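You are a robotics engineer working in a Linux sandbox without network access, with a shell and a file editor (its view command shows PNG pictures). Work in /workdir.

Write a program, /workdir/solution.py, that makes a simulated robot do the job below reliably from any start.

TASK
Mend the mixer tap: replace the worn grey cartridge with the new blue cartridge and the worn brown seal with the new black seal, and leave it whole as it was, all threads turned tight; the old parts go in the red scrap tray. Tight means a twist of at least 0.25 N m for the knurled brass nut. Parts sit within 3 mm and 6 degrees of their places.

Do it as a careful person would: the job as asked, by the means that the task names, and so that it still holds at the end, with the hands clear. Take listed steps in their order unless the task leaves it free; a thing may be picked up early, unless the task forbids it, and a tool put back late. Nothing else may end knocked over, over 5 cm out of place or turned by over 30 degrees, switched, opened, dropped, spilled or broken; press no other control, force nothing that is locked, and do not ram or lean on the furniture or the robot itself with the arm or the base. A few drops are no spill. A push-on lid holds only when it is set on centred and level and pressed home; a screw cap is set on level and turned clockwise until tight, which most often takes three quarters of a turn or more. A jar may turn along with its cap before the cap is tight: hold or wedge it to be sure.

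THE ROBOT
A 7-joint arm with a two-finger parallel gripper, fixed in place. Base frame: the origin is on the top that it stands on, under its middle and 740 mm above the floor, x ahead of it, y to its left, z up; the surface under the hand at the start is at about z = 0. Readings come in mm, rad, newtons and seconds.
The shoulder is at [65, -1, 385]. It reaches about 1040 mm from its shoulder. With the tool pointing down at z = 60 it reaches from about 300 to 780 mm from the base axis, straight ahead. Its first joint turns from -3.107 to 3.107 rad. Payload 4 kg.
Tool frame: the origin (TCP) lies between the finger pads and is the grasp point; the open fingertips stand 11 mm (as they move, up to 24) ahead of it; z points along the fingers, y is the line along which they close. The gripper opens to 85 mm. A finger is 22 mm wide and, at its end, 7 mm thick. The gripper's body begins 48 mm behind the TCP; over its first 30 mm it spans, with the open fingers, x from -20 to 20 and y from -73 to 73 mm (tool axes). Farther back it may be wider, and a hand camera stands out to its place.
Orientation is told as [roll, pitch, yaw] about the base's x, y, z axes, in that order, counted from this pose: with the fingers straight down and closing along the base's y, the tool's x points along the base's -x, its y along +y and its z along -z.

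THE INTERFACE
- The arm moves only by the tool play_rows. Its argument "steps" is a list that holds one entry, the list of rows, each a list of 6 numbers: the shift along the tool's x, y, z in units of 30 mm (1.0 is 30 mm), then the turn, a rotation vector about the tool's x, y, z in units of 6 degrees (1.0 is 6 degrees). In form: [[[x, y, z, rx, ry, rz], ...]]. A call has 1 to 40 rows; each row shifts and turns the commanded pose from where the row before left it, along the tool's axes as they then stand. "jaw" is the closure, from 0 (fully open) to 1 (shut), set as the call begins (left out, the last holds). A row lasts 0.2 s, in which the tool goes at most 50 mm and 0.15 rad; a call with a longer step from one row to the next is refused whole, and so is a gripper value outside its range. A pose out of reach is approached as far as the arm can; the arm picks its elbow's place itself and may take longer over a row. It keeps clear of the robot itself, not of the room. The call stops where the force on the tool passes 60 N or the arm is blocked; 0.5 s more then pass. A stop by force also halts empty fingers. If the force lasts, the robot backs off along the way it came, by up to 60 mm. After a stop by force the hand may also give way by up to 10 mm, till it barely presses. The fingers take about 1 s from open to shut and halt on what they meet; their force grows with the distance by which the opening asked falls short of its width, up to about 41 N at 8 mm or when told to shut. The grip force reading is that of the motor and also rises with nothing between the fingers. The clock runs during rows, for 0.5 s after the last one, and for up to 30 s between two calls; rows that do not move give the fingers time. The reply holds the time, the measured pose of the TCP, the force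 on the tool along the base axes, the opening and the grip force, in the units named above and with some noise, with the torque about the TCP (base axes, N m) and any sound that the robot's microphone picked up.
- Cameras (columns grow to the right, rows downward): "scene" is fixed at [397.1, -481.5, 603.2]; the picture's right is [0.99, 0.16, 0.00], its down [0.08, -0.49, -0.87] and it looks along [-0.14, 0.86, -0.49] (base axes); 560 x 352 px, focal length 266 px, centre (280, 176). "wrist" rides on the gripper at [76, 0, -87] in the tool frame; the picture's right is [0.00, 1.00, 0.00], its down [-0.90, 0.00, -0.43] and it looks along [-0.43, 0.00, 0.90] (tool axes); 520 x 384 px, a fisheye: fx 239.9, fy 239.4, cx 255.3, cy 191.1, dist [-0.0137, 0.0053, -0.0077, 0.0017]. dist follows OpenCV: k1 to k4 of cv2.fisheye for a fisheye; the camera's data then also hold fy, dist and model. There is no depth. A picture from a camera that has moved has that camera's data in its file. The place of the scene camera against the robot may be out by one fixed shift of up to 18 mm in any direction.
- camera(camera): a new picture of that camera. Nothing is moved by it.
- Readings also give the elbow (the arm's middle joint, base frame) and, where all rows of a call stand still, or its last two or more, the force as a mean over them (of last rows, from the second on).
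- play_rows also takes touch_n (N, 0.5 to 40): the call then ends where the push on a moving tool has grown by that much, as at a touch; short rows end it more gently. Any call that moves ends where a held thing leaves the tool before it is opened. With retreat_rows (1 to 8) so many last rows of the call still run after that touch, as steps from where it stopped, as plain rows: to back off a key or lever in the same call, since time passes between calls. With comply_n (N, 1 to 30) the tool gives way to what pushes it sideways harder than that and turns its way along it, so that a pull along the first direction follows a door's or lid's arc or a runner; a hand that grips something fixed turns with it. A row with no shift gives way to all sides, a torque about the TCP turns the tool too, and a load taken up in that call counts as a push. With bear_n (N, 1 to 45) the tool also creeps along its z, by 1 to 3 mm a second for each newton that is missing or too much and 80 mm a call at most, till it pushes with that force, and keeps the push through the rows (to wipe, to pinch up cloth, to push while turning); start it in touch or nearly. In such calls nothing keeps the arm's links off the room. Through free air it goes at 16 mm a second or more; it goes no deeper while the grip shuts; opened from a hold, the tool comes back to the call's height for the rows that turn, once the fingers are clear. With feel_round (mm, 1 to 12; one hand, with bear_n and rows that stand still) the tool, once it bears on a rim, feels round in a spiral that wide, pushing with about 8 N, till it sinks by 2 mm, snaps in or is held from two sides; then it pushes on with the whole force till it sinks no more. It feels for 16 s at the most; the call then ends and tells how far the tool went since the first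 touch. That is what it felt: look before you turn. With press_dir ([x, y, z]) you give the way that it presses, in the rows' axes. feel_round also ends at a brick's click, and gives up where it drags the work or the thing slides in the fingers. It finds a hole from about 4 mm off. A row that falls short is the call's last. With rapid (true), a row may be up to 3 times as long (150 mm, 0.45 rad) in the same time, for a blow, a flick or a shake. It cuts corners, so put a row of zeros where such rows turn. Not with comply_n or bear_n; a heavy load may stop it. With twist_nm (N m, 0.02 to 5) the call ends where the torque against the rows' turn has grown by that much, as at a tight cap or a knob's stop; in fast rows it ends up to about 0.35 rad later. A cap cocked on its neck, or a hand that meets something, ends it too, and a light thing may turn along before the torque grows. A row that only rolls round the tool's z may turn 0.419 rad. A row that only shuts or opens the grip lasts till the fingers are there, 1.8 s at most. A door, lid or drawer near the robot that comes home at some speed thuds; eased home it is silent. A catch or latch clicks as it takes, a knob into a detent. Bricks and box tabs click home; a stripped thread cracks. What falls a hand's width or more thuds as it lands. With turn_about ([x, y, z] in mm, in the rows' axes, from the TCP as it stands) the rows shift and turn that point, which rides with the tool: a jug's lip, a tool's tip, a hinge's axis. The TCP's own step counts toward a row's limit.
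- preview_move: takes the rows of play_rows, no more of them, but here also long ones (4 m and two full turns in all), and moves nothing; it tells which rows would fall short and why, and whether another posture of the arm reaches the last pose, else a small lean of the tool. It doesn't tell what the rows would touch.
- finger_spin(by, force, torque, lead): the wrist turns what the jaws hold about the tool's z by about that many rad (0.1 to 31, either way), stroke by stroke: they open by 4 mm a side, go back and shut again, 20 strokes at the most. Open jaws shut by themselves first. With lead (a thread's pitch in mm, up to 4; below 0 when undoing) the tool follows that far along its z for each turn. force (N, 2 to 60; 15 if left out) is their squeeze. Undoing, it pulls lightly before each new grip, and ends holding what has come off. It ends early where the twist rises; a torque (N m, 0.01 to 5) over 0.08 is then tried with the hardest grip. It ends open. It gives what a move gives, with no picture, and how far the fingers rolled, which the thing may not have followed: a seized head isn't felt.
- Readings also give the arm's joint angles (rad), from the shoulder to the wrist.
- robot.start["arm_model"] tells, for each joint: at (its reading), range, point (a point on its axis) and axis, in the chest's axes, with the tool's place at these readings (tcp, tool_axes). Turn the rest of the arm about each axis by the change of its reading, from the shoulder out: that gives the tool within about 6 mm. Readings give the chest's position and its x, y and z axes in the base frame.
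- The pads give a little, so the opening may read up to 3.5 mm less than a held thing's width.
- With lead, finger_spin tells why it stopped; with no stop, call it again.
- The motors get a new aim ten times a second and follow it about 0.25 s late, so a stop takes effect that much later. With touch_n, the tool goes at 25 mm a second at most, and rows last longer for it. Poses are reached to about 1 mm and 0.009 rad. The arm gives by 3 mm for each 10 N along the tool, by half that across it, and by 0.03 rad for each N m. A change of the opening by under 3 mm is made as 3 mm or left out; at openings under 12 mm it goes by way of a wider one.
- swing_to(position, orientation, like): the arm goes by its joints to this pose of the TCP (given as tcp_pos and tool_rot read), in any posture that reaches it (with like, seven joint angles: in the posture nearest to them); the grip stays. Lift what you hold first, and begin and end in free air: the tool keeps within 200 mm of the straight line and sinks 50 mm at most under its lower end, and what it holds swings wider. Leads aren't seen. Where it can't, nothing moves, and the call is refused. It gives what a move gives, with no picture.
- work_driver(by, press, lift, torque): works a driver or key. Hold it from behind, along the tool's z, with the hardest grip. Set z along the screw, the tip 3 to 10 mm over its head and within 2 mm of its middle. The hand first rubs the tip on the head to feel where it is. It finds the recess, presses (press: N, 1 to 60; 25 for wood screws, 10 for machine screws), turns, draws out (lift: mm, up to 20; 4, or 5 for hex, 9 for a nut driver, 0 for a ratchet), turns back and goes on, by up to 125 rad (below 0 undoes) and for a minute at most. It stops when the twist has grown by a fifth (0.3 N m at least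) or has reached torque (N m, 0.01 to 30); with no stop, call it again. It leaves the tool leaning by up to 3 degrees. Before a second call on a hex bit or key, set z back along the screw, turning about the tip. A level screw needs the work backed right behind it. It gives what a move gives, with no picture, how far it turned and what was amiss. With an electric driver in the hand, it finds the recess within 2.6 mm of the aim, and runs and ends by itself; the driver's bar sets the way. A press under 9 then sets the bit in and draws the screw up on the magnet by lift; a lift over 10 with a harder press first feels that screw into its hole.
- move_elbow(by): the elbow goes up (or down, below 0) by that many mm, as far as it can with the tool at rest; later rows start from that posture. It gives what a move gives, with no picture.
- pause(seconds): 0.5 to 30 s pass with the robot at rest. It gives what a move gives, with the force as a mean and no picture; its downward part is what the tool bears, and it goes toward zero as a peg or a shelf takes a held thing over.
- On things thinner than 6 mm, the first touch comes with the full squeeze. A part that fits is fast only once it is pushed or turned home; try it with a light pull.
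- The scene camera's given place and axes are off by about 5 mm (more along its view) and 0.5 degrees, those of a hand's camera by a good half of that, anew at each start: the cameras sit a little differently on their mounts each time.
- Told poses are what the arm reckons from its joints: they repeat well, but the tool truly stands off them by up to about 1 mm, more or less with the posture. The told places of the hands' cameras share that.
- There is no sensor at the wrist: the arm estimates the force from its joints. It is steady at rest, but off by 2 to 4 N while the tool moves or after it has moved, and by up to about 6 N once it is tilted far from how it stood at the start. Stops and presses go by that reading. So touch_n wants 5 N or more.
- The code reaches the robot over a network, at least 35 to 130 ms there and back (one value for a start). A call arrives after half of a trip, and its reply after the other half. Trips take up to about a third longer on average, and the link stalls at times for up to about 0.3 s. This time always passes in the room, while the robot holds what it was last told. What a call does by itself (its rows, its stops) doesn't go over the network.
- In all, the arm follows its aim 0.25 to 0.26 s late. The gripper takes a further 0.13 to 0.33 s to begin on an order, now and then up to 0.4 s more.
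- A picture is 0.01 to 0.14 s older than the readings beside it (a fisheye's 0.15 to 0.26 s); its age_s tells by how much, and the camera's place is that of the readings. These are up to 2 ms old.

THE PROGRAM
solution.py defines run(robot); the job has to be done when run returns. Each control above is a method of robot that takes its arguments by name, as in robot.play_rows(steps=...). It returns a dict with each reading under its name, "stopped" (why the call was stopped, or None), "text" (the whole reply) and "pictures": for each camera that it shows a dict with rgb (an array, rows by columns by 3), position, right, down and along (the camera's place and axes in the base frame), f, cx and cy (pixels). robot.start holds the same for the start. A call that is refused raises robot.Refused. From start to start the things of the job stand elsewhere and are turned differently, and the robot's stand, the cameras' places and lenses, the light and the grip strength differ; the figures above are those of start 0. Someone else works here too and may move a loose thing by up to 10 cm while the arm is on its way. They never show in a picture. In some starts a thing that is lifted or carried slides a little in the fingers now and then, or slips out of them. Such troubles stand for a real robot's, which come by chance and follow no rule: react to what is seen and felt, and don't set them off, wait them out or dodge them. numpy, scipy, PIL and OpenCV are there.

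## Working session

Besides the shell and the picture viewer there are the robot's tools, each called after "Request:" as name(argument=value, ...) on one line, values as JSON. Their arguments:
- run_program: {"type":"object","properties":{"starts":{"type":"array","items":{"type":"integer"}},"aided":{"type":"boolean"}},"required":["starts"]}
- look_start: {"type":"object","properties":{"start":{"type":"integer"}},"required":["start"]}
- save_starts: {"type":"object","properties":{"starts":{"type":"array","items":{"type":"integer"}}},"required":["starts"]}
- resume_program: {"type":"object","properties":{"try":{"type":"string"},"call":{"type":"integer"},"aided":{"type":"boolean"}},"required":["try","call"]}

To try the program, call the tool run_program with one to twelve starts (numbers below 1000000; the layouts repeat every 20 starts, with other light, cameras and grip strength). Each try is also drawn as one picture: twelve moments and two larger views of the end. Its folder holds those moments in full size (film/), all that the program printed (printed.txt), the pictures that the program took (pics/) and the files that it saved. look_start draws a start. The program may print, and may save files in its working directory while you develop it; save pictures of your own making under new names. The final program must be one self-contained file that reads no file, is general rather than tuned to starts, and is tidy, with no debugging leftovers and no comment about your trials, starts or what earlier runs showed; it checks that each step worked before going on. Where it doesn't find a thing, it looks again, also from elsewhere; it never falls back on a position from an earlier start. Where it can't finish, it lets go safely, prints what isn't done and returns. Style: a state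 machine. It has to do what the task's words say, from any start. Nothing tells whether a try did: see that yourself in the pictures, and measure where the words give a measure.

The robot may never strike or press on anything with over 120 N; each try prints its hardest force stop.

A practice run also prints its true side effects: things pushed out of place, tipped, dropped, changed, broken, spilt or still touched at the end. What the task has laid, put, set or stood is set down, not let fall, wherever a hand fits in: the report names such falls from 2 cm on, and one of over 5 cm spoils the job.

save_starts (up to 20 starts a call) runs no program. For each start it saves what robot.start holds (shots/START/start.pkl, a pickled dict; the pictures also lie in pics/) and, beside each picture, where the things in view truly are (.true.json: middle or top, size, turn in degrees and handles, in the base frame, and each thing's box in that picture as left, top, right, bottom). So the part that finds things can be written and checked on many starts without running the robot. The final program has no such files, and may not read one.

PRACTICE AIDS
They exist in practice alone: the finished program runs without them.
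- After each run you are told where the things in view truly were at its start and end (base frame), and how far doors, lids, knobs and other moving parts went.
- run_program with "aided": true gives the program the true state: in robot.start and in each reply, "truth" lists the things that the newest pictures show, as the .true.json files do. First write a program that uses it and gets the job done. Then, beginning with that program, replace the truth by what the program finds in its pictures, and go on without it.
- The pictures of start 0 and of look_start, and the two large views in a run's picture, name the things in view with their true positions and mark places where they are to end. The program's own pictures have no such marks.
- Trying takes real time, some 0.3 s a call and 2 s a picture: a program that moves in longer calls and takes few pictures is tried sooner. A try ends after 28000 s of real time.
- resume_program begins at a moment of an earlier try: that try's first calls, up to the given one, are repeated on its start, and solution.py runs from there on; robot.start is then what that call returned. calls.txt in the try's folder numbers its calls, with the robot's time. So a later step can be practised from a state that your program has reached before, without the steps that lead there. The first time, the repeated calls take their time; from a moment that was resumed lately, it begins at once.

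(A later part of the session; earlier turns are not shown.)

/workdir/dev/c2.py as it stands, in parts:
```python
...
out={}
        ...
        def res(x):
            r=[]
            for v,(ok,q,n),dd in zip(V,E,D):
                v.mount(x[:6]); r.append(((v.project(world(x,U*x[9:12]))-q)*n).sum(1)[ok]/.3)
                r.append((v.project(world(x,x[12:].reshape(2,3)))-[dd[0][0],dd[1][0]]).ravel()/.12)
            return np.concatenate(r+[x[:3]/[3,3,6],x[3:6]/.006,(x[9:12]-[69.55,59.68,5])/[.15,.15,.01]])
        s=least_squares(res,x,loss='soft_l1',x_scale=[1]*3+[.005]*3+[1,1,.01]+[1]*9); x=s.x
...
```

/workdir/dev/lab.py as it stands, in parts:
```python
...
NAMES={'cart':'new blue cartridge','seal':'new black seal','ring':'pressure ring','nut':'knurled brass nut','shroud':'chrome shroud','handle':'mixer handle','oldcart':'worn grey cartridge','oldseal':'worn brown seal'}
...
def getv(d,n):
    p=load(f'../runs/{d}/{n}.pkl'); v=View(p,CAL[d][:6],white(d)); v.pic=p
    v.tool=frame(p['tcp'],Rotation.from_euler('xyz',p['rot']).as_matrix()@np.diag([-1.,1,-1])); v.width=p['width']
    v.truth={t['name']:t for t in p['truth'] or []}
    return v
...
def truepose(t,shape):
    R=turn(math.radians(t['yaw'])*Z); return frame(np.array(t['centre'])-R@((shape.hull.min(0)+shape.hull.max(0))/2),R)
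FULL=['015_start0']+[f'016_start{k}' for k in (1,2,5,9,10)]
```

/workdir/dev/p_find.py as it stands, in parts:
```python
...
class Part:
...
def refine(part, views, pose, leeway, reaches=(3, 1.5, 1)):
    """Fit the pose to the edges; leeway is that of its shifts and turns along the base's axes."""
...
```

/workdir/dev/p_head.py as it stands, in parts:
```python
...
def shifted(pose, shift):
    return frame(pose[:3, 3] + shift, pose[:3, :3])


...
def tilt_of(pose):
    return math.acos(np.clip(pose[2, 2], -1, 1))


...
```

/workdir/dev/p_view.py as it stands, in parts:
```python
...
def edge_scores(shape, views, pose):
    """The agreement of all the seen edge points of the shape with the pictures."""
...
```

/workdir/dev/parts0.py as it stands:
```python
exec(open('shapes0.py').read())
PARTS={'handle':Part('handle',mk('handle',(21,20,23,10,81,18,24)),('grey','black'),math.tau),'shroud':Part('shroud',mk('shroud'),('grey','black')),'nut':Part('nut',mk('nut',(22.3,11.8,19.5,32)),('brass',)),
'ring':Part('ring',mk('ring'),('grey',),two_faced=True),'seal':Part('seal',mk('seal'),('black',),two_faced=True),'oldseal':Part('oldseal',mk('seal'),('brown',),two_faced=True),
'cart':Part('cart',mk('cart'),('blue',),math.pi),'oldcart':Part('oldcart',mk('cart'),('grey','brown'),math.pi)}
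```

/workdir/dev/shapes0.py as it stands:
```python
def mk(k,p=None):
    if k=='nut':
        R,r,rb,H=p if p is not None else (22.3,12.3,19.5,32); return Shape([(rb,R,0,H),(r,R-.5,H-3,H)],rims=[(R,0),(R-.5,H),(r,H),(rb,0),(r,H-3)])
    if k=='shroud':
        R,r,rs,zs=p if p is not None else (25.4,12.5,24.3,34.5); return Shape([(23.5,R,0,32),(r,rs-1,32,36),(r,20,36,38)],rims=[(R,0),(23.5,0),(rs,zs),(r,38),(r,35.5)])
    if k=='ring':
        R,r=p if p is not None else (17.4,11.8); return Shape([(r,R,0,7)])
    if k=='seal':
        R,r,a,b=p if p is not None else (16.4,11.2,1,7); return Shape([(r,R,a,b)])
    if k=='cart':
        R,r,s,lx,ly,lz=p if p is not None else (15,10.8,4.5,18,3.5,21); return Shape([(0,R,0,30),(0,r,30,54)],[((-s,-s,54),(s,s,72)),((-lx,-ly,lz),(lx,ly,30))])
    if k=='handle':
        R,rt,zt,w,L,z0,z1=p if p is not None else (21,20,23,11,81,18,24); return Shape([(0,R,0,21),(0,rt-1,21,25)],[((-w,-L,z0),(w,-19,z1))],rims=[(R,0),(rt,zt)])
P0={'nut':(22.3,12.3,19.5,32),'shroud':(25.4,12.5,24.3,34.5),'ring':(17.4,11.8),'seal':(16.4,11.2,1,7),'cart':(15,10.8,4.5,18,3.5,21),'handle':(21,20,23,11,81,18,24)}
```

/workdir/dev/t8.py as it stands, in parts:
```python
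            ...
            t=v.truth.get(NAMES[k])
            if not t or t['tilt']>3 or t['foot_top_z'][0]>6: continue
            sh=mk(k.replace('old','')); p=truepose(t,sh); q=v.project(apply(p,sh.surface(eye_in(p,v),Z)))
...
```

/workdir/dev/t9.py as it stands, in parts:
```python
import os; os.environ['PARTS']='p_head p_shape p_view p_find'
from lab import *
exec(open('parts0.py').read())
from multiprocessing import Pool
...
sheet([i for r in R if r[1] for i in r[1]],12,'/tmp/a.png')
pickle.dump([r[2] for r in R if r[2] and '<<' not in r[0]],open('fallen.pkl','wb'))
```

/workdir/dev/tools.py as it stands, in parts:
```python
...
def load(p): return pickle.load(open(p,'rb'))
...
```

View /tmp/a.png

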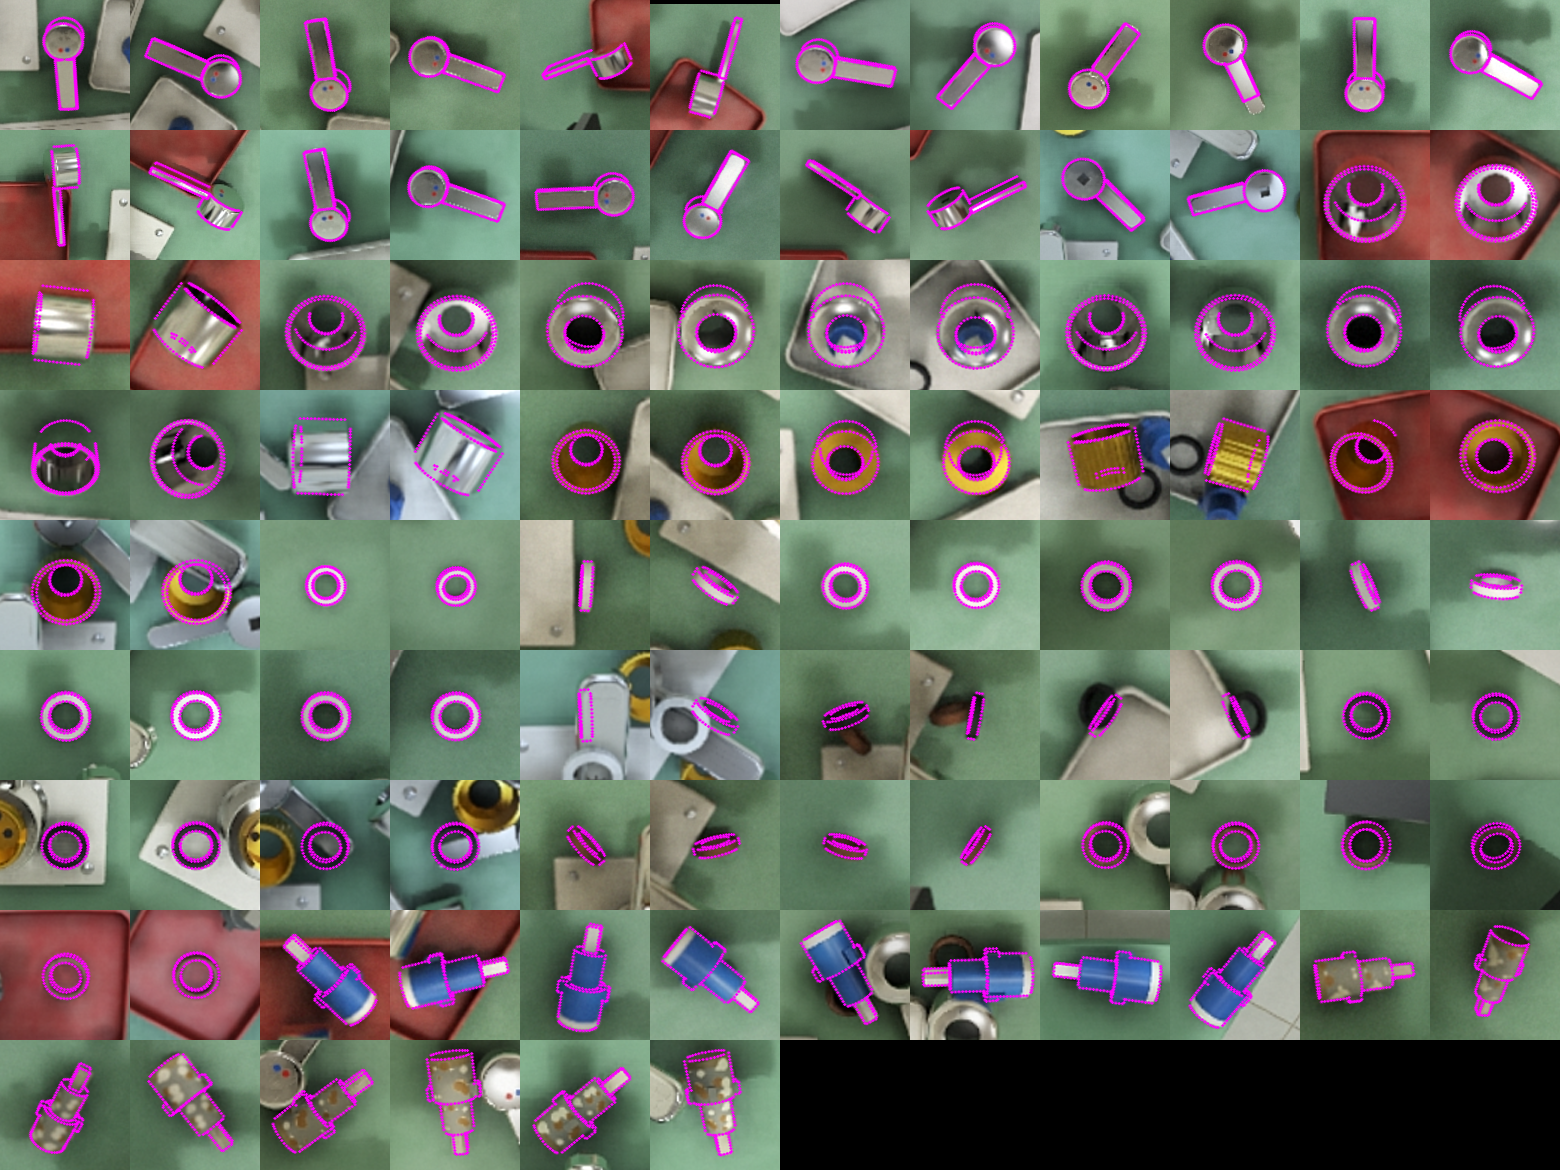

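```bash
cd /workdir/dev; sed -i 's/\[69.55,59.68,5\]/[69.55,59.68,6]/' c2.py; python c2.py 1 0 > /dev/null
cat > t10.py <<'E'
import os; os.environ['PARTS']='p_head p_shape p_view p_find'
from lab import *
exec(open('parts0.py').read())
from multiprocessing import Pool
cv2.setNumThreads(1)
FAL=pickle.load(open('fallen.pkl','rb'))
START={'nut':(22.3,11.8,19.5,32),'shroud':(25.4,12.3,24.3,34.5),'ring':(17.4,11.8),'seal':(16.4,11.2,1,7),'cart':(15,10.8,4.5,18,3.5,21),'handle':(21,20,23,10,82,18,24)}
def job(k):
    cases=[]; sh=mk(k)
    for d,kk,p in FAL:
        if kk.replace('old','')==k: cases.append(([getv(d,f'{kk}_w{i}') for i in (1,2)],shifted(p,Z),[2,2,2,.05,.05,.05] if 1<tilt_of(p)<2 else [2,2,2,.02,.02,.05]))
    cases=cases[:8]
    for d in FULL:
        V=[getv(d,f'{k}_{n}') for n in ('look0','look1')]; t=V[1].truth.get(NAMES[k])
        if t and t['centre']==V[0].truth[NAMES[k]]['centre']:
            p0=truepose(t,sh); p0[2,3]=t['foot_top_z'][0]; cases.append((V[1:],p0,[2,2,.01,.001,.001,.05]))
    def ev(x,upd=False):
        part=Part(k,mk(k,x),()); s=[]
        for i,(V,p,lw) in enumerate(cases):
            p=refine(part,V,p,lw,(3,1.5,1) if upd else (1,)); s.append(edge_scores(part.shape,V,p).mean())
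            if upd: cases[i]=(V,p,lw)
        return np.mean(s)
    x=np.array(START[k],float); out=[]
    for st in (1.5,.7,.35,.2):
        best=ev(x,True)
        for j in range(len(x)):
            for sg in (-1,1):
                while True:
                    y=x.copy(); y[j]+=sg*st
                    if k=='nut' and j==3: break
                    s=ev(y)
                    if s>best+.001: best,x=s,y
                    else: break
        out.append(f'{k} {x} {best:.3f}')
    return '\n'.join(out[1::2])
with Pool(2) as P:
    for r in P.imap(job,START): print(r,flush=True)
E
time python t10.py
```

```text
nut [22.3 11.8 19.5 32. ] 0.596
nut [22.5  11.65 19.15 32.  ] 0.603
shroud [26.1 12.3 24.3 33. ] 0.519
shroud [25.75 12.1  24.3  33.  ] 0.529
ring [17.4 11.8] 0.704
ring [17.4  11.45] 0.717
seal [16.4 11.2  1.8  7. ] 0.613
seal [16.4  11.35  1.8   7.  ] 0.620
cart [15.  10.8  4.5 18.   1.3 21. ] 0.363
cart [15.  10.8  4.5 18.   1.3 21. ] 0.358
handle [21.  20.  23.  10.  81.3 19.5 24. ] 0.497
handle [20.8  20.   23.35  9.65 81.3  19.5  25.05] 0.508
real	0m27.128s
user	0m45.298s
sys	0m0.638s
```

```bash
cd /workdir/dev; ls -la; wc -l *.py; cat p_head.py p_shape.py
```

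```text
total 204
drwxr-xr-x 2 agent agent 4096 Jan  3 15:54 .
drwxr-xr-x 7 agent agent 4096 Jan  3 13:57 ..
-rw-r--r-- 1 agent agent 5727 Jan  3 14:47 aided1.py
-rw-r--r-- 1 agent agent 7228 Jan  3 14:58 aided2.py
-rw-r--r-- 1 agent agent 4652 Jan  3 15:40 base.py
-rw-r--r-- 1 agent agent 3049 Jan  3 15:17 c1.py
-rw-r--r-- 1 agent agent 3190 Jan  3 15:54 c2.py
-rw-r--r-- 1 agent agent 3702 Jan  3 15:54 cal.pkl
-rw-r--r-- 1 agent agent 1481 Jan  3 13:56 e1.py
-rw-r--r-- 1 agent agent 1304 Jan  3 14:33 e10.py
-rw-r--r-- 1 agent agent 1392 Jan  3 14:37 e11.py
-rw-r--r-- 1 agent agent 2193 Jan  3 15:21 e12.py
-rw-r--r-- 1 agent agent 3947 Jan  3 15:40 e13.py
-rw-r--r-- 1 agent agent 1375 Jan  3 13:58 e2.py
-rw-r--r-- 1 agent agent  945 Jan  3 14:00 e3.py
-rw-r--r-- 1 agent agent  329 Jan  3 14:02 e4.py
-rw-r--r-- 1 agent agent 1171 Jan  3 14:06 e5.py
-rw-r--r-- 1 agent agent 2012 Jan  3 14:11 e6.py
-rw-r--r-- 1 agent agent 1146 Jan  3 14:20 e7.py
-rw-r--r-- 1 agent agent  626 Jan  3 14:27 e8.py
-rw-r--r-- 1 agent agent  671 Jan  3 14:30 e9.py
-rw-r--r-- 1 agent agent 8126 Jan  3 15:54 fallen.pkl
-rw-r--r-- 1 agent agent  319 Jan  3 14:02 fr.py
-rw-r--r-- 1 agent agent 2050 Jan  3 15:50 lab.py
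-rw-r--r-- 1 agent agent  713 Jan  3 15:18 ov.py
-rw-r--r-- 1 agent agent 5073 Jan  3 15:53 p_find.py
-rw-r--r-- 1 agent agent 1991 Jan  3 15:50 p_head.py
-rw-r--r-- 1 agent agent 3880 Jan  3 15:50 p_shape.py
-rw-r--r-- 1 agent agent 7598 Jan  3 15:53 p_view.py
-rw-r--r-- 1 agent agent  528 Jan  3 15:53 parts0.py
-rw-r--r-- 1 agent agent 1094 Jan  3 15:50 shapes0.py
-rw-r--r-- 1 agent agent  763 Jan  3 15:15 t1.py
-rw-r--r-- 1 agent agent 1701 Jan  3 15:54 t10.py
-rw-r--r-- 1 agent agent  559 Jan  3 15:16 t2.py
-rw-r--r-- 1 agent agent  543 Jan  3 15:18 t3.py
-rw-r--r-- 1 agent agent  866 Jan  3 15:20 t4.py
-rw-r--r-- 1 agent agent 1030 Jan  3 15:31 t5.py
-rw-r--r-- 1 agent agent  764 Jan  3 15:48 t6.py
-rw-r--r-- 1 agent agent  883 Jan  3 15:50 t7.py
-rw-r--r-- 1 agent agent 1475 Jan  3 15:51 t8.py
-rw-r--r-- 1 agent agent 1233 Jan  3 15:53 t9.py
-rw-r--r-- 1 agent agent 1327 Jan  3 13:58 tools.py
-rw-r--r-- 1 agent agent  202 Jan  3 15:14 v1.py
-rw-r--r-- 1 agent agent  266 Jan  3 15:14 v2.py
-rw-r--r-- 1 agent agent 1874 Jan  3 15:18 vis0.py
   81 aided1.py
  106 aided2.py
   85 base.py
   49 c1.py
   50 c2.py
   27 e1.py
   26 e10.py
   23 e11.py
   27 e12.py
   50 e13.py
   34 e2.py
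   17 e3.py
    7 e4.py
   22 e5.py
   35 e6.py
   17 e7.py
   11 e8.py
   16 e9.py
    6 fr.py
   32 lab.py
   13 ov.py
  106 p_find.py
   73 p_head.py
   76 p_shape.py
  159 p_view.py
    4 parts0.py
   14 shapes0.py
   12 t1.py
   37 t10.py
    9 t2.py
    6 t3.py
   10 t4.py
   13 t5.py
    8 t6.py
   17 t7.py
   23 t8.py
   21 t9.py
   25 tools.py
    4 v1.py
    8 v2.py
   31 vis0.py
 1390 total
"""Mend the mixer tap: change its cartridge and seal and put it together again.

The program is a state machine (class Repair). All lengths are in mm and all angles in rad. A pose
is a 4 x 4 matrix in the base frame. A part's own frame has its origin in the middle of its foot
and z along its axis; the tap's frame lies on the table, with the spout towards -y.
"""
import math
from dataclasses import dataclass, field
from functools import cached_property

import cv2
import numpy as np
from scipy.optimize import least_squares
from scipy.spatial.transform import Rotation

X, Y, Z = np.eye(3)


# ---------------------------------------------------------------- geometry

def wrap(angle):
    return (angle + math.pi) % math.tau - math.pi


def unit(vectors):
    return vectors / np.maximum(np.linalg.norm(vectors, axis=-1, keepdims=True), 1e-9)


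def heading(vector):
    return math.atan2(vector[1], vector[0])


def level(angle):
    """The level unit vector with that heading."""
    return np.array([math.cos(angle), math.sin(angle), 0.0])


def turn(vector):
    return Rotation.from_rotvec(vector).as_matrix()


def turn_onto(a, b):
    """The rotation vector of the shortest turn from direction a to direction b."""
    axis = np.cross(a, b)
    return unit(axis) * math.atan2(np.linalg.norm(axis), a @ b)


def frame(position=(0, 0, 0), rotation=np.eye(3)):
    pose = np.eye(4)
    pose[:3, :3], pose[:3, 3] = rotation, position
    return pose


def shifted(pose, shift):
    return frame(pose[:3, 3] + shift, pose[:3, :3])


def apply(pose, points):
    return np.asarray(points, float) @ pose[:3, :3].T + pose[:3, 3]


def tilt_of(pose):
    return math.acos(np.clip(pose[2, 2], -1, 1))


def grid(*axes):
    return np.stack(np.meshgrid(*axes, indexing="ij"), -1).reshape(-1, len(axes)).astype(float)


def spread(low, high, step):
    """Evenly spaced values from low to high, both included."""
    return np.linspace(low, high, max(1, math.ceil((high - low) / step)) + 1)


# ---------------------------------------------------------------- shapes

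class Shape:
    """A solid made of tubes about z (bore radius, radius, bottom, top) and of boxes (two corners).

    rims lists the circles (radius, height) that show as edges, where the tubes' own do not fit.
    """

    def __init__(self, tubes=(), boxes=(), rims=None, step=2.5):
        self.tubes, self.step = tubes, step
        self.boxes = [np.array(box, float) for box in boxes]
        if rims is None:
            rims = sorted({(r, z) for tube in tubes for r in tube[:2] if r for z in tube[2:]})
        edges, faces = [], []
        for radius, z in rims:
            out = self._round(radius, step)
            edges.append(np.hstack([radius * out + z * Z, np.cross(Z, out)]))
        for bore, radius, bottom, top in tubes:
            for r in spread(bore + 1.2, radius - 1.2, 2 * step):
                out = self._round(r, 2 * step)
                faces += [np.hstack([r * out + z * Z, 0 * out + side * Z])
                          for z, side in ((bottom, -1), (top, 1))]
            out = self._round(radius, 2 * step)
            faces += [np.hstack([radius * out + z * Z, out])
                      for z in spread(bottom + 1.5, top - 1.5, 2 * step)]
        for low, high in self.boxes:
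            for k, way in enumerate(np.eye(3)):
                inner = [spread(a + 1, b - 1, step * 2) for a, b in zip(low, high)]
                for end, side in ((low[k], -1), (high[k], 1)):
                    points = grid(*inner[:k], [end], *inner[k + 1:])
                    faces.append(np.hstack([points, 0 * points + side * way]))
                ends = list(zip(low, high))
                points = grid(*ends[:k], spread(low[k] + 1, high[k] - 1, step), *ends[k + 1:])
                edges.append(np.hstack([points, 0 * points + way]))
        self.edges, self.faces = np.vstack(edges), np.vstack(faces)
        self.hull = np.vstack([self.edges[:, :3], self.faces[:, :3]])
        self.height = self.hull[:, 2].max()

    @staticmethod
    def _round(radius, step):
        angles = spread(0, math.tau, step / radius)[:-1]
        return np.stack([np.cos(angles), np.sin(angles), 0 * angles], 1)

    def contains(self, points, skin=0.25):
        r, z = np.hypot(points[..., 0], points[..., 1]), points[..., 2]
        inside = np.zeros(r.shape, bool)
        for bore, radius, bottom, top in self.tubes:
            inside |= (r >= bore + skin * (bore > 0)) & (r < radius - skin) & (z > bottom) & (z < top)
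        for low, high in self.boxes:
            inside |= ((points > low + skin) & (points < high - skin)).all(-1)
        return inside

    def in_sight(self, points, eye):
        steps = np.geomspace(0.8, 70, 22)[:, None, None]
        return ~self.contains(points + steps * unit(eye - points)).any(0)

    def outline(self, eye):
        """The edge points, with their tangents, that are seen from eye (in the shape's frame)."""
        edges, distance = [self.edges], math.hypot(eye[0], eye[1])
        for _, radius, bottom, top in self.tubes:
            if distance > 2 * radius and top - bottom > 5:
                for side in (-1, 1):
                    foot = radius * level(heading(eye) + side * math.acos(radius / distance))
                    edges.append([[*foot[:2], z, *Z] for z in spread(bottom + 1, top - 1, self.step)])
        edges = np.vstack(edges)
        sight = unit(eye - edges[:, :3])
        across = np.abs((sight * edges[:, 3:]).sum(1)) < 0.85
        return edges[across & self.in_sight(edges[:, :3], eye)]

    def surface(self, eye, up):
        """The points of the faces that look upwards and are seen from eye."""
        points, normals = self.faces[:, :3], self.faces[:, 3:]
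        points = points[(normals @ up > 0.6) & ((unit(eye - points) * normals).sum(1) > 0.3)]
        return points[self.in_sight(points, eye)]
```

```bash
cd /workdir/dev; cat p_view.py p_find.py
```

```text
# ---------------------------------------------------------------- pictures

# log(red / green) and log(blue / green) under a light that makes the tap's plate white
HUES = {"green": (-0.26, -0.14), "grey": (0.0, -0.03), "red": (0.72, -0.07), "brown": (0.33, -0.2),
        "brass": (0.15, -0.9), "blue": (-0.3, 0.4)}


def sample(image, pixels):
    """The image's values at the given places (column, row); zero outside it."""
    shape, count = pixels.shape[:-1], pixels[..., 0].size
    places = np.zeros((-(-count // 1024) * 1024, 2), np.float32)
    places[:count] = pixels.reshape(-1, 2)
    values = cv2.remap(image, places.reshape(-1, 1024, 2), None, cv2.INTER_LINEAR)
    return values.reshape(len(places), *image.shape[2:])[:count].reshape(shape + image.shape[2:])


def blur(image, sigma):
    return cv2.GaussianBlur(image, (0, 0), sigma)


class View:
    """A picture and the place of its camera, corrected by the error of the camera's mount."""

    def __init__(self, picture, mount=np.zeros(6), white=np.ones(3)):
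        self.rgb = (picture["rgb"] / white).astype(np.float32)
        self.told_eye = np.array(picture["position"], float)
        self.told_axes = np.array([picture["right"], picture["down"], picture["along"]], float)
        self.focus = np.array([picture["f"], picture.get("fy") or picture["f"]])
        self.centre = np.array([picture["cx"], picture["cy"]]) - 0.5
        self.fisheye = picture["dist"] if picture.get("model") == "fisheye" else None
        self.open = np.ones(self.rgb.shape[:2], np.float32)
        if self.fisheye is not None:
            lens = np.zeros(self.open.shape, np.uint8)
            lit = cv2.findNonZero((blur(picture["rgb"].max(2), 2) > 20).astype(np.uint8))
            cv2.fillConvexPoly(lens, cv2.convexHull(lit), 1)
            self.open *= cv2.erode(lens, np.ones((11, 11)))
        self.remount(mount)

    def remount(self, mount):
        self.eye = self.told_eye + mount[:3] @ self.told_axes
        self.axes = turn(mount[3:]) @ self.told_axes

    def _stretch(self, angle):
        return 1 + sum(k * angle ** (2 * n + 2) for n, k in enumerate(self.fisheye))

    def project(self, points):
        d = (points - self.eye) @ self.axes.T
        if self.fisheye is None:
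            return d[..., :2] / np.maximum(d[..., 2:], 1.0) * self.focus + self.centre
        r = np.maximum(np.hypot(d[..., 0], d[..., 1]), 1e-9)
        angle = np.minimum(np.arctan2(r, d[..., 2]), 1.5)
        return d[..., :2] * (angle * self._stretch(angle) / r)[..., None] * self.focus + self.centre

    def on_level(self, pixels, z):
        """Where the rays of these pixels meet the level z."""
        flat = (np.asarray(pixels, float) - self.centre) / self.focus
        r = angle = np.linalg.norm(flat, axis=-1, keepdims=True)
        if self.fisheye is None:
            angle = np.arctan(r)
        else:
            for _ in range(5):
                angle = r / self._stretch(angle)
        rays = np.concatenate([unit(flat) * np.sin(angle), np.cos(angle)], -1) @ self.axes
        return self.eye + rays * (z - self.eye[2]) / np.minimum(rays[..., 2:], -1e-3)

    def cover(self, points, margin=2):
        """Leave out the part of the picture that the hull of these points takes up."""
        hull = cv2.convexHull(np.round(self.project(points)).astype(np.int32))
        cv2.fillConvexPoly(self.open, hull, 0)
        cv2.polylines(self.open, [hull], True, 0, 2 * margin + 1)

    @cached_property
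    def edges(self):
        """Per pixel (cos 2a, sin 2a) of the edge's normal, about 1 long on any clear edge."""
        smooth = blur(np.sqrt(self.rgb + 0.02), 0.8)
        dx, dy = (cv2.Scharr(smooth, -1, k, 1 - k, scale=1 / 32) for k in (1, 0))
        xx, yy, xy = (dx * dx).mean(2), (dy * dy).mean(2), (dx * dy).mean(2)
        grain = np.median((xx + yy)[self.open > 0])
        scale = self.open / (cv2.dilate(xx + yy, np.ones((3, 3))) + 8 * grain + 4e-5)
        return np.dstack([(xx - yy) * scale, 2 * xy * scale])

    @cached_property
    def soft_edges(self):
        return blur(self.edges, 1.3)

    @cached_property
    def colours(self):
        """Per pixel, the index of the nearest colour in HUES; -1 where nothing is seen."""
        light = np.log(blur(self.rgb, 0.7) + 0.02)
        hue = light[..., None, ::2] - light[..., None, 1:2]
        index = ((hue - list(HUES.values())) ** 2).sum(-1).argmin(-1)
        index[(index == list(HUES).index("grey")) & (light.max(-1) < -1.15)] = len(HUES)
        return np.where(self.open > 0, index, -1)

    def mask(self, *names):
        return np.isin(self.colours, [[*HUES, "black"].index(name) for name in names]).astype(np.float32)

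    def trace(self, pose, outline):
        """The pixels of an outline and its normals in the picture."""
        points = apply(pose, outline[:, :3])
        pixels = self.project(points)
        along = unit(self.project(points + outline[:, 3:] @ pose[:3, :3].T * 0.3) - pixels)
        return pixels, along[:, ::-1] * [1, -1]

    @staticmethod
    def agreement(edges, pixels, normals):
        """How well the picture's edges at these pixels agree with the normals."""
        nx, ny = normals[..., 0], normals[..., 1]
        values = sample(edges, pixels)
        return values[..., 0] * (nx * nx - ny * ny) + values[..., 1] * 2 * nx * ny

    def nearest_edges(self, pixels, normals, reach):
        """For each pixel the best edge along its normal, and the weight that it deserves."""
        steps = np.arange(-reach - 0.75, reach + 0.76, 0.25)
        profile = self.agreement(self.edges, pixels[:, None] + steps[:, None] * normals[:, None],
                                 normals[:, None])
        best = 3 + (profile * np.exp(-0.5 * (steps / reach) ** 2))[:, 3:-3].argmax(1)
        around = np.take_along_axis(profile, best[:, None] + np.arange(-3, 4), 1)
        weights = np.maximum(around - 0.5 * around[:, 3:4], 1e-6)
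        offsets = steps[best] + weights @ np.arange(-3, 4) * 0.25 / weights.sum(1)
        return pixels + offsets[:, None] * normals, np.clip(around[:, 3] - 0.2, 0, 1)


def eye_in(pose, view):
    return pose[:3, :3].T @ (view.eye - pose[:3, 3])


def fit_outline(shape, views, pose_of, leeway, reaches=(3, 1.5, 1)):
    """The parameters for which the shape at pose_of(parameters) lies on the pictures' edges.

    They start at zero; leeway tells how far each of them may be expected to be off.
    """
    values = np.zeros(len(leeway))
    for reach in reaches:
        pose, found = pose_of(values * leeway), []
        for view in views:
            outline = shape.outline(eye_in(pose, view))
            pixels, normals = view.trace(pose, outline)
            found.append((view, outline[:, :3], normals, *view.nearest_edges(pixels, normals, reach)))

        def misses(values):
            pose = pose_of(values * leeway)
            return np.concatenate([((view.project(apply(pose, points)) - edges) * normals).sum(1)
                                   * weights * 2 / reach
                                   for view, points, normals, edges, weights in found] + [values])

        values = least_squares(misses, values, loss="soft_l1", f_scale=0.7, max_nfev=8).x
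    return values * leeway


def edge_scores(shape, views, pose):
    """The agreement of all the seen edge points of the shape with the pictures."""
    scores = []
    for view in views:
        pixels, normals = view.trace(pose, shape.outline(eye_in(pose, view)))
        scores.append(view.agreement(view.edges, pixels, normals)[sample(view.open, pixels) > 0.5])
    return np.concatenate(scores)


# ---------------------------------------------------------------- finding the parts

@dataclass(eq=False)
class Part:
    name: str
    shape: Shape
    colours: tuple
    symmetry: float = 0.0     # the least turn about its axis after which it is the same; 0 if round
    two_faced: bool = False   # it is the same either way up
    pose: np.ndarray = None

    @cached_property
    def middle(self):
        return (self.shape.hull.min(0) + self.shape.hull.max(0)) / 2

    def rests(self, upright_only):
        """The poses in which it can lie on a level top, with its middle over the origin."""
        step = 8 / np.abs(self.shape.hull - self.middle).max()
        ways = [(np.eye(3), self.symmetry)]
        if not upright_only:
            ways += [(turn(math.pi * Y), self.symmetry)] * (not self.two_faced)
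            ways += [(turn(math.pi / 2 * X), math.pi if self.two_faced else math.tau)] * (self.symmetry < 4)
            ways += [(turn(side * math.pi / 2 * Y) @ turn(side * 0.12 * Z), math.tau)
                     for side in (-1, 1) if self.symmetry > 4]
        for rotation, span in ways:
            for angle in np.arange(0, span or step, step):
                turned = turn(angle * Z) @ rotation
                yield frame([*-(turned @ self.middle)[:2], -(self.shape.hull @ turned[2]).min()], turned)


def correlate(image, pixels, weights, reach):
    """The weighted mean of the image at the pixels, for all their shifts of up to reach."""
    pixels = np.round(pixels).astype(int)
    low, size = pixels.min(0), np.ptp(pixels, axis=0) + 1
    template = np.zeros((size[1], size[0], weights.shape[1]), np.float32)
    np.add.at(template, tuple((pixels - low).T[::-1]), weights / len(pixels))
    window = cv2.warpAffine(image, np.float32([[1, 0, reach - low[0]], [0, 1, reach - low[1]]]),
                            tuple(map(int, size + 2 * reach)), flags=cv2.INTER_NEAREST)
    return cv2.matchTemplate(window, template, cv2.TM_CCORR)


def slide_to_match(part, view, colour, pose, reach):
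    """The best score of the part within reach of the pose, in a level shift, and that pose."""
    eye, middle = eye_in(pose, view), apply(pose, part.middle)
    pixels, normals = view.trace(pose, part.shape.outline(eye))
    faces = view.project(apply(pose, part.shape.surface(eye, pose[2, :3])))
    if not len(faces):
        return 0.0, pose
    reach = math.ceil(reach * view.focus[0] / np.linalg.norm(eye))
    nx, ny = normals.T
    score = correlate(view.soft_edges, pixels, np.stack([nx * nx - ny * ny, 2 * nx * ny], 1), reach)
    score *= correlate(colour, faces, np.ones((len(faces), 1)), reach)
    shift = np.array(np.unravel_index(score.argmax(), score.shape)[::-1]) - reach
    return score.max(), shifted(pose, view.on_level(view.project(middle) + shift, middle[2]) - middle)


def refine(part, views, pose, leeway, reaches=(3, 1.5, 1)):
    """Fit the pose to the edges; leeway is that of its shifts and turns along the base's axes."""
    middle = apply(pose, part.middle)

    def pose_of(values):
        rotation = turn(values[3:])
        return frame(middle + values[:3] + rotation @ (pose[:3, 3] - middle), rotation @ pose[:3, :3])

    return pose_of(fit_outline(part.shape, views, pose_of, np.array(leeway, float), reaches))


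def likeness(part, views, pose):
    """How well the part at that pose explains the pictures, by edges and colour; 1 at the most."""
    edges = edge_scores(part.shape, views, pose)
    colour = np.concatenate([
        sample(view.mask(*part.colours),
               view.project(apply(pose, part.shape.surface(eye_in(pose, view), pose[2, :3]))))
        for view in views])
    return edges.sum() / (len(edges) + 20) * colour.sum() / (len(colour) + 1)


def candidates(part, view, spots, reach, upright_only=False):
    """The poses that match best near the spots, as (score, pose), the best first."""
    colour, rests = view.mask(*part.colours), list(part.rests(upright_only))
    found = [slide_to_match(part, view, colour, shifted(rest, spot), reach)
             for spot in spots for rest in rests]
    return sorted(found, key=lambda item: -item[0])


def distinct(part, found, count, distance, angle=math.pi):
    """The first so many of the poses that differ from all before them in place or tilt."""
    kept = []
    for _, pose in found:
        if len(kept) < count and all(
                np.linalg.norm(apply(pose, part.middle)[:2] - apply(other, part.middle)[:2]) > distance
                or pose[:3, 2] @ other[:3, 2] < math.cos(angle) for other in kept):
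            kept.append(pose)
    return kept


def identify(part, views, spot, reach):
    """The likeness and pose of the part near the spot, however it lies, from two or more views."""
    best = (0.0, None)
    for view in views:
        for pose in distinct(part, candidates(part, view, [spot], reach), 5, 6, 0.5):
            pose = refine(part, views, pose, [4, 4, 4, 0.15, 0.15, 0.15], (6, 3, 2, 1))
            best = max(best, (likeness(part, views, pose), pose), key=lambda item: item[0])
    return best
```

```bash
cd /workdir/dev; cat lab.py shapes0.py parts0.py c2.py
```

```text
import pickle, math, sys, time, os
import numpy as np, cv2
from tools import load, sheet
for f in os.environ.get('PARTS','p_head p_shape p_view').split(): exec(compile(open(f+'.py').read(),f,'exec'))
CAL=pickle.load(open('cal.pkl','rb'))
NAMES={'cart':'new blue cartridge','seal':'new black seal','ring':'pressure ring','nut':'knurled brass nut','shroud':'chrome shroud','handle':'mixer handle','oldcart':'worn grey cartridge','oldseal':'worn brown seal'}
np.set_printoptions(precision=2,suppress=True,linewidth=200)
_W={}
def tapframe(d): x=CAL[d]; return frame([x[6],x[7],0],turn(x[8]*Z))
def white(d):
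    if d not in _W:
        e='016_start9' if d=='017_start9' else d
        v=View(load(f'../runs/{e}/cal0.pkl'),CAL[d][:6]); P=apply(tapframe(d),grid([-62,-52,-44,44,52,62],np.arange(-35,36,5),[5]))
        _W[d]=np.median(sample(v.rgb,v.project(P)),0)
    return _W[d]
def getv(d,n):
    p=load(f'../runs/{d}/{n}.pkl'); v=View(p,CAL[d][:6],white(d)); v.pic=p
    v.tool=frame(p['tcp'],Rotation.from_euler('xyz',p['rot']).as_matrix()@np.diag([-1.,1,-1])); v.width=p['width']
    v.truth={t['name']:t for t in p['truth'] or []}
    return v
def zoom(v,centre,half,s,curves=(),img=None):
    q=v.project(np.array(centre,float)); x0,y0=(q-half).round().astype(int)
    M=np.array([[1/s,0,x0+.5/s-.5],[0,1/s,y0+.5/s-.5]]); im=cv2.warpAffine(v.pic['rgb'] if img is None else img,M,(int(2*half*s),int(2*half*s)),flags=cv2.INTER_CUBIC|cv2.WARP_INVERSE_MAP)
    for P,col in curves:
        for u in (v.project(P)-[x0,y0]+.5)*s-.5: cv2.circle(im,(int(round(u[0]*8)),int(round(u[1]*8))),7,col,-1,cv2.LINE_AA,3)
    return im
def draw(v,shape,pose,half=45,s=3,mid=None):
    o=shape.outline(eye_in(pose,v)); c=apply(pose,(shape.hull.min(0)+shape.hull.max(0))/2) if mid is None else mid
    return zoom(v,c,half,s,[(apply(pose,o[:,:3]),(255,0,255))])
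def truepose(t,shape):
    R=turn(math.radians(t['yaw'])*Z); return frame(np.array(t['centre'])-R@((shape.hull.min(0)+shape.hull.max(0))/2),R)
FULL=['015_start0']+[f'016_start{k}' for k in (1,2,5,9,10)]
def mk(k,p=None):
    if k=='nut':
        R,r,rb,H=p if p is not None else (22.3,12.3,19.5,32); return Shape([(rb,R,0,H),(r,R-.5,H-3,H)],rims=[(R,0),(R-.5,H),(r,H),(rb,0),(r,H-3)])
    if k=='shroud':
        R,r,rs,zs=p if p is not None else (25.4,12.5,24.3,34.5); return Shape([(23.5,R,0,32),(r,rs-1,32,36),(r,20,36,38)],rims=[(R,0),(23.5,0),(rs,zs),(r,38),(r,35.5)])
    if k=='ring':
        R,r=p if p is not None else (17.4,11.8); return Shape([(r,R,0,7)])
    if k=='seal':
        R,r,a,b=p if p is not None else (16.4,11.2,1,7); return Shape([(r,R,a,b)])
    if k=='cart':
        R,r,s,lx,ly,lz=p if p is not None else (15,10.8,4.5,18,3.5,21); return Shape([(0,R,0,30),(0,r,30,54)],[((-s,-s,54),(s,s,72)),((-lx,-ly,lz),(lx,ly,30))])
    if k=='handle':
        R,rt,zt,w,L,z0,z1=p if p is not None else (21,20,23,11,81,18,24); return Shape([(0,R,0,21),(0,rt-1,21,25)],[((-w,-L,z0),(w,-19,z1))],rims=[(R,0),(rt,zt)])
P0={'nut':(22.3,12.3,19.5,32),'shroud':(25.4,12.5,24.3,34.5),'ring':(17.4,11.8),'seal':(16.4,11.2,1,7),'cart':(15,10.8,4.5,18,3.5,21),'handle':(21,20,23,11,81,18,24)}
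exec(open('shapes0.py').read())
PARTS={'handle':Part('handle',mk('handle',(21,20,23,10,81,18,24)),('grey','black'),math.tau),'shroud':Part('shroud',mk('shroud'),('grey','black')),'nut':Part('nut',mk('nut',(22.3,11.8,19.5,32)),('brass',)),
'ring':Part('ring',mk('ring'),('grey',),two_faced=True),'seal':Part('seal',mk('seal'),('black',),two_faced=True),'oldseal':Part('oldseal',mk('seal'),('brown',),two_faced=True),
'cart':Part('cart',mk('cart'),('blue',),math.pi),'oldcart':Part('oldcart',mk('cart'),('grey','brown'),math.pi)}
from tools import *
from vis0 import *
import sys
G=float(sys.argv[1]); OFF=float(sys.argv[2])
def outline(a,b,h):
    t=np.linspace(-.9,.9,37); P=[];N=[]
    for s in (-1,1):
        P+=[[s*a,u*b,h] for u in t]; N+=[[s,0,0]]*len(t)
        P+=[[u*a,s*b,h] for u in t if s>0 or abs(u*a)>20]; N+=[[0,s,0] for u in t if s>0 or abs(u*70)>20]
    return np.array(P),np.array(N,float)
U,N=outline(70,60,1); U=U/[70,60,1]
def world(x,P): return P@rot_z(x[8]).T+[x[6],x[7],0]
def edges(v,x,dims,reach):
    P=world(x,U*dims); n3=N@rot_z(x[8]).T; q=v.project(P); t=v.project(P+np.cross([0,0,1],n3))-q
    n=np.stack([t[:,1],-t[:,0]],1); n/=np.linalg.norm(n,axis=1)[:,None]; n*=np.sign(((v.project(P+n3)-q)*n).sum(1))[:,None]
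    s=np.arange(-reach-2,reach+2.01,.25); Q=q[:,None]+s[None,:,None]*n[:,None]
    I=sample(cv2.GaussianBlur((v.rgb/255)**G,(0,0),0.7),Q,cv2.INTER_CUBIC); r=I[...,0]
    g=r[:,:-4]-r[:,4:]; k=g[:,6:-6].argmax(1)+6; i=np.arange(len(k))
    w=np.clip(g[i[:,None],k[:,None]+np.arange(-5,6)]-0.5*g[i,k][:,None],0,None); so=s[k+2]+.25*(w*np.arange(-5,6)).sum(1)/np.maximum(w.sum(1),1e-9)
    ins=sample(v.rgb,q+(so-3)[:,None]*n); out=sample(v.rgb,q+(so+4)[:,None]*n)
    gi=ins[:,1]/(ins[:,0]+1); go=out[:,1]/(out[:,0]+1)
    ok=(go>gi*1.12)&(g[i,k]>0)&(ins[:,0]>out[:,0]*1.2)
    return ok,q+so[:,None]*n,n
def dot(v,P,ch):
    q=v.project(P); x0,y0=(q-22).astype(int); c=v.rgb[y0:y0+45,x0:x0+45]
    m=c[...,ch]-(c.sum(2)-c[...,ch])/2; m=cv2.GaussianBlur(m,(0,0),.7); j,i=np.unravel_index(cv2.GaussianBlur(m,(0,0),1.5).argmax(),m.shape)
    n,L=cv2.connectedComponents((m>.4*m[j,i]).astype(np.uint8)); w=(L==L[j,i])*np.clip(m-.4*m[j,i],0,.4*m[j,i]); Y,X=np.mgrid[:45,:45]
    return np.array([x0+(w*X).sum()/w.sum(),y0+(w*Y).sum()/w.sum()]),m[j,i]
out={}
for d in ['015_start0']+[f'016_start{k}' for k in (1,2,4,5,6,9,10,15)]+[f'019_start{k}' for k in (23,27,28,31,32,33,34,36,37,38)]:
    pics=[load(f'../runs/{d}/cal{k}.pkl') for k in range(6)]; V=[View(p) for p in pics]
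    for v in V: v.c=v.c+OFF
    S={x['name']:x for x in pics[5]['truth']}['chrome shroud']
    x=np.array([0,0,0,0,0,0,*S['centre'][:2],math.radians(S['yaw']),70,60,5, -3.5,-8,127,3.5,-8,127.])
    D=[[dot(v,world(x,x[12+3*j:15+3*j]),ch) for j,ch in enumerate((0,2))] for v in V]
    for reach in (8,4,2):
        for v in V: v.mount(x[:6])
        E=[edges(v,x,x[9:12],reach) for v in V]
        def res(x):
            r=[]
            for v,(ok,q,n),dd in zip(V,E,D):
                v.mount(x[:6]); r.append(((v.project(world(x,U*x[9:12]))-q)*n).sum(1)[ok]/.3)
                r.append((v.project(world(x,x[12:].reshape(2,3)))-[dd[0][0],dd[1][0]]).ravel()/.12)
            return np.concatenate(r+[x[:3]/[3,3,6],x[3:6]/.006,(x[9:12]-[69.55,59.68,6])/[.15,.15,.01]])
        s=least_squares(res,x,loss='soft_l1',x_scale=[1]*3+[.005]*3+[1,1,.01]+[1]*9); x=s.x
    np.set_printoptions(precision=2,suppress=True,linewidth=200)
    print(d,x[:3],np.degrees(x[3:6]),'tap',x[6:8]-S['centre'][:2],round(math.degrees(x[8])-S['yaw'],2),'plate',x[9:12],'dots',x[12:],'rms',round(np.median(np.abs(s.fun))*.3,2),len(s.fun))
    out[d]=x
out['017_start9']=out['016_start9']
pickle.dump(out,open('cal.pkl','wb'))
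```

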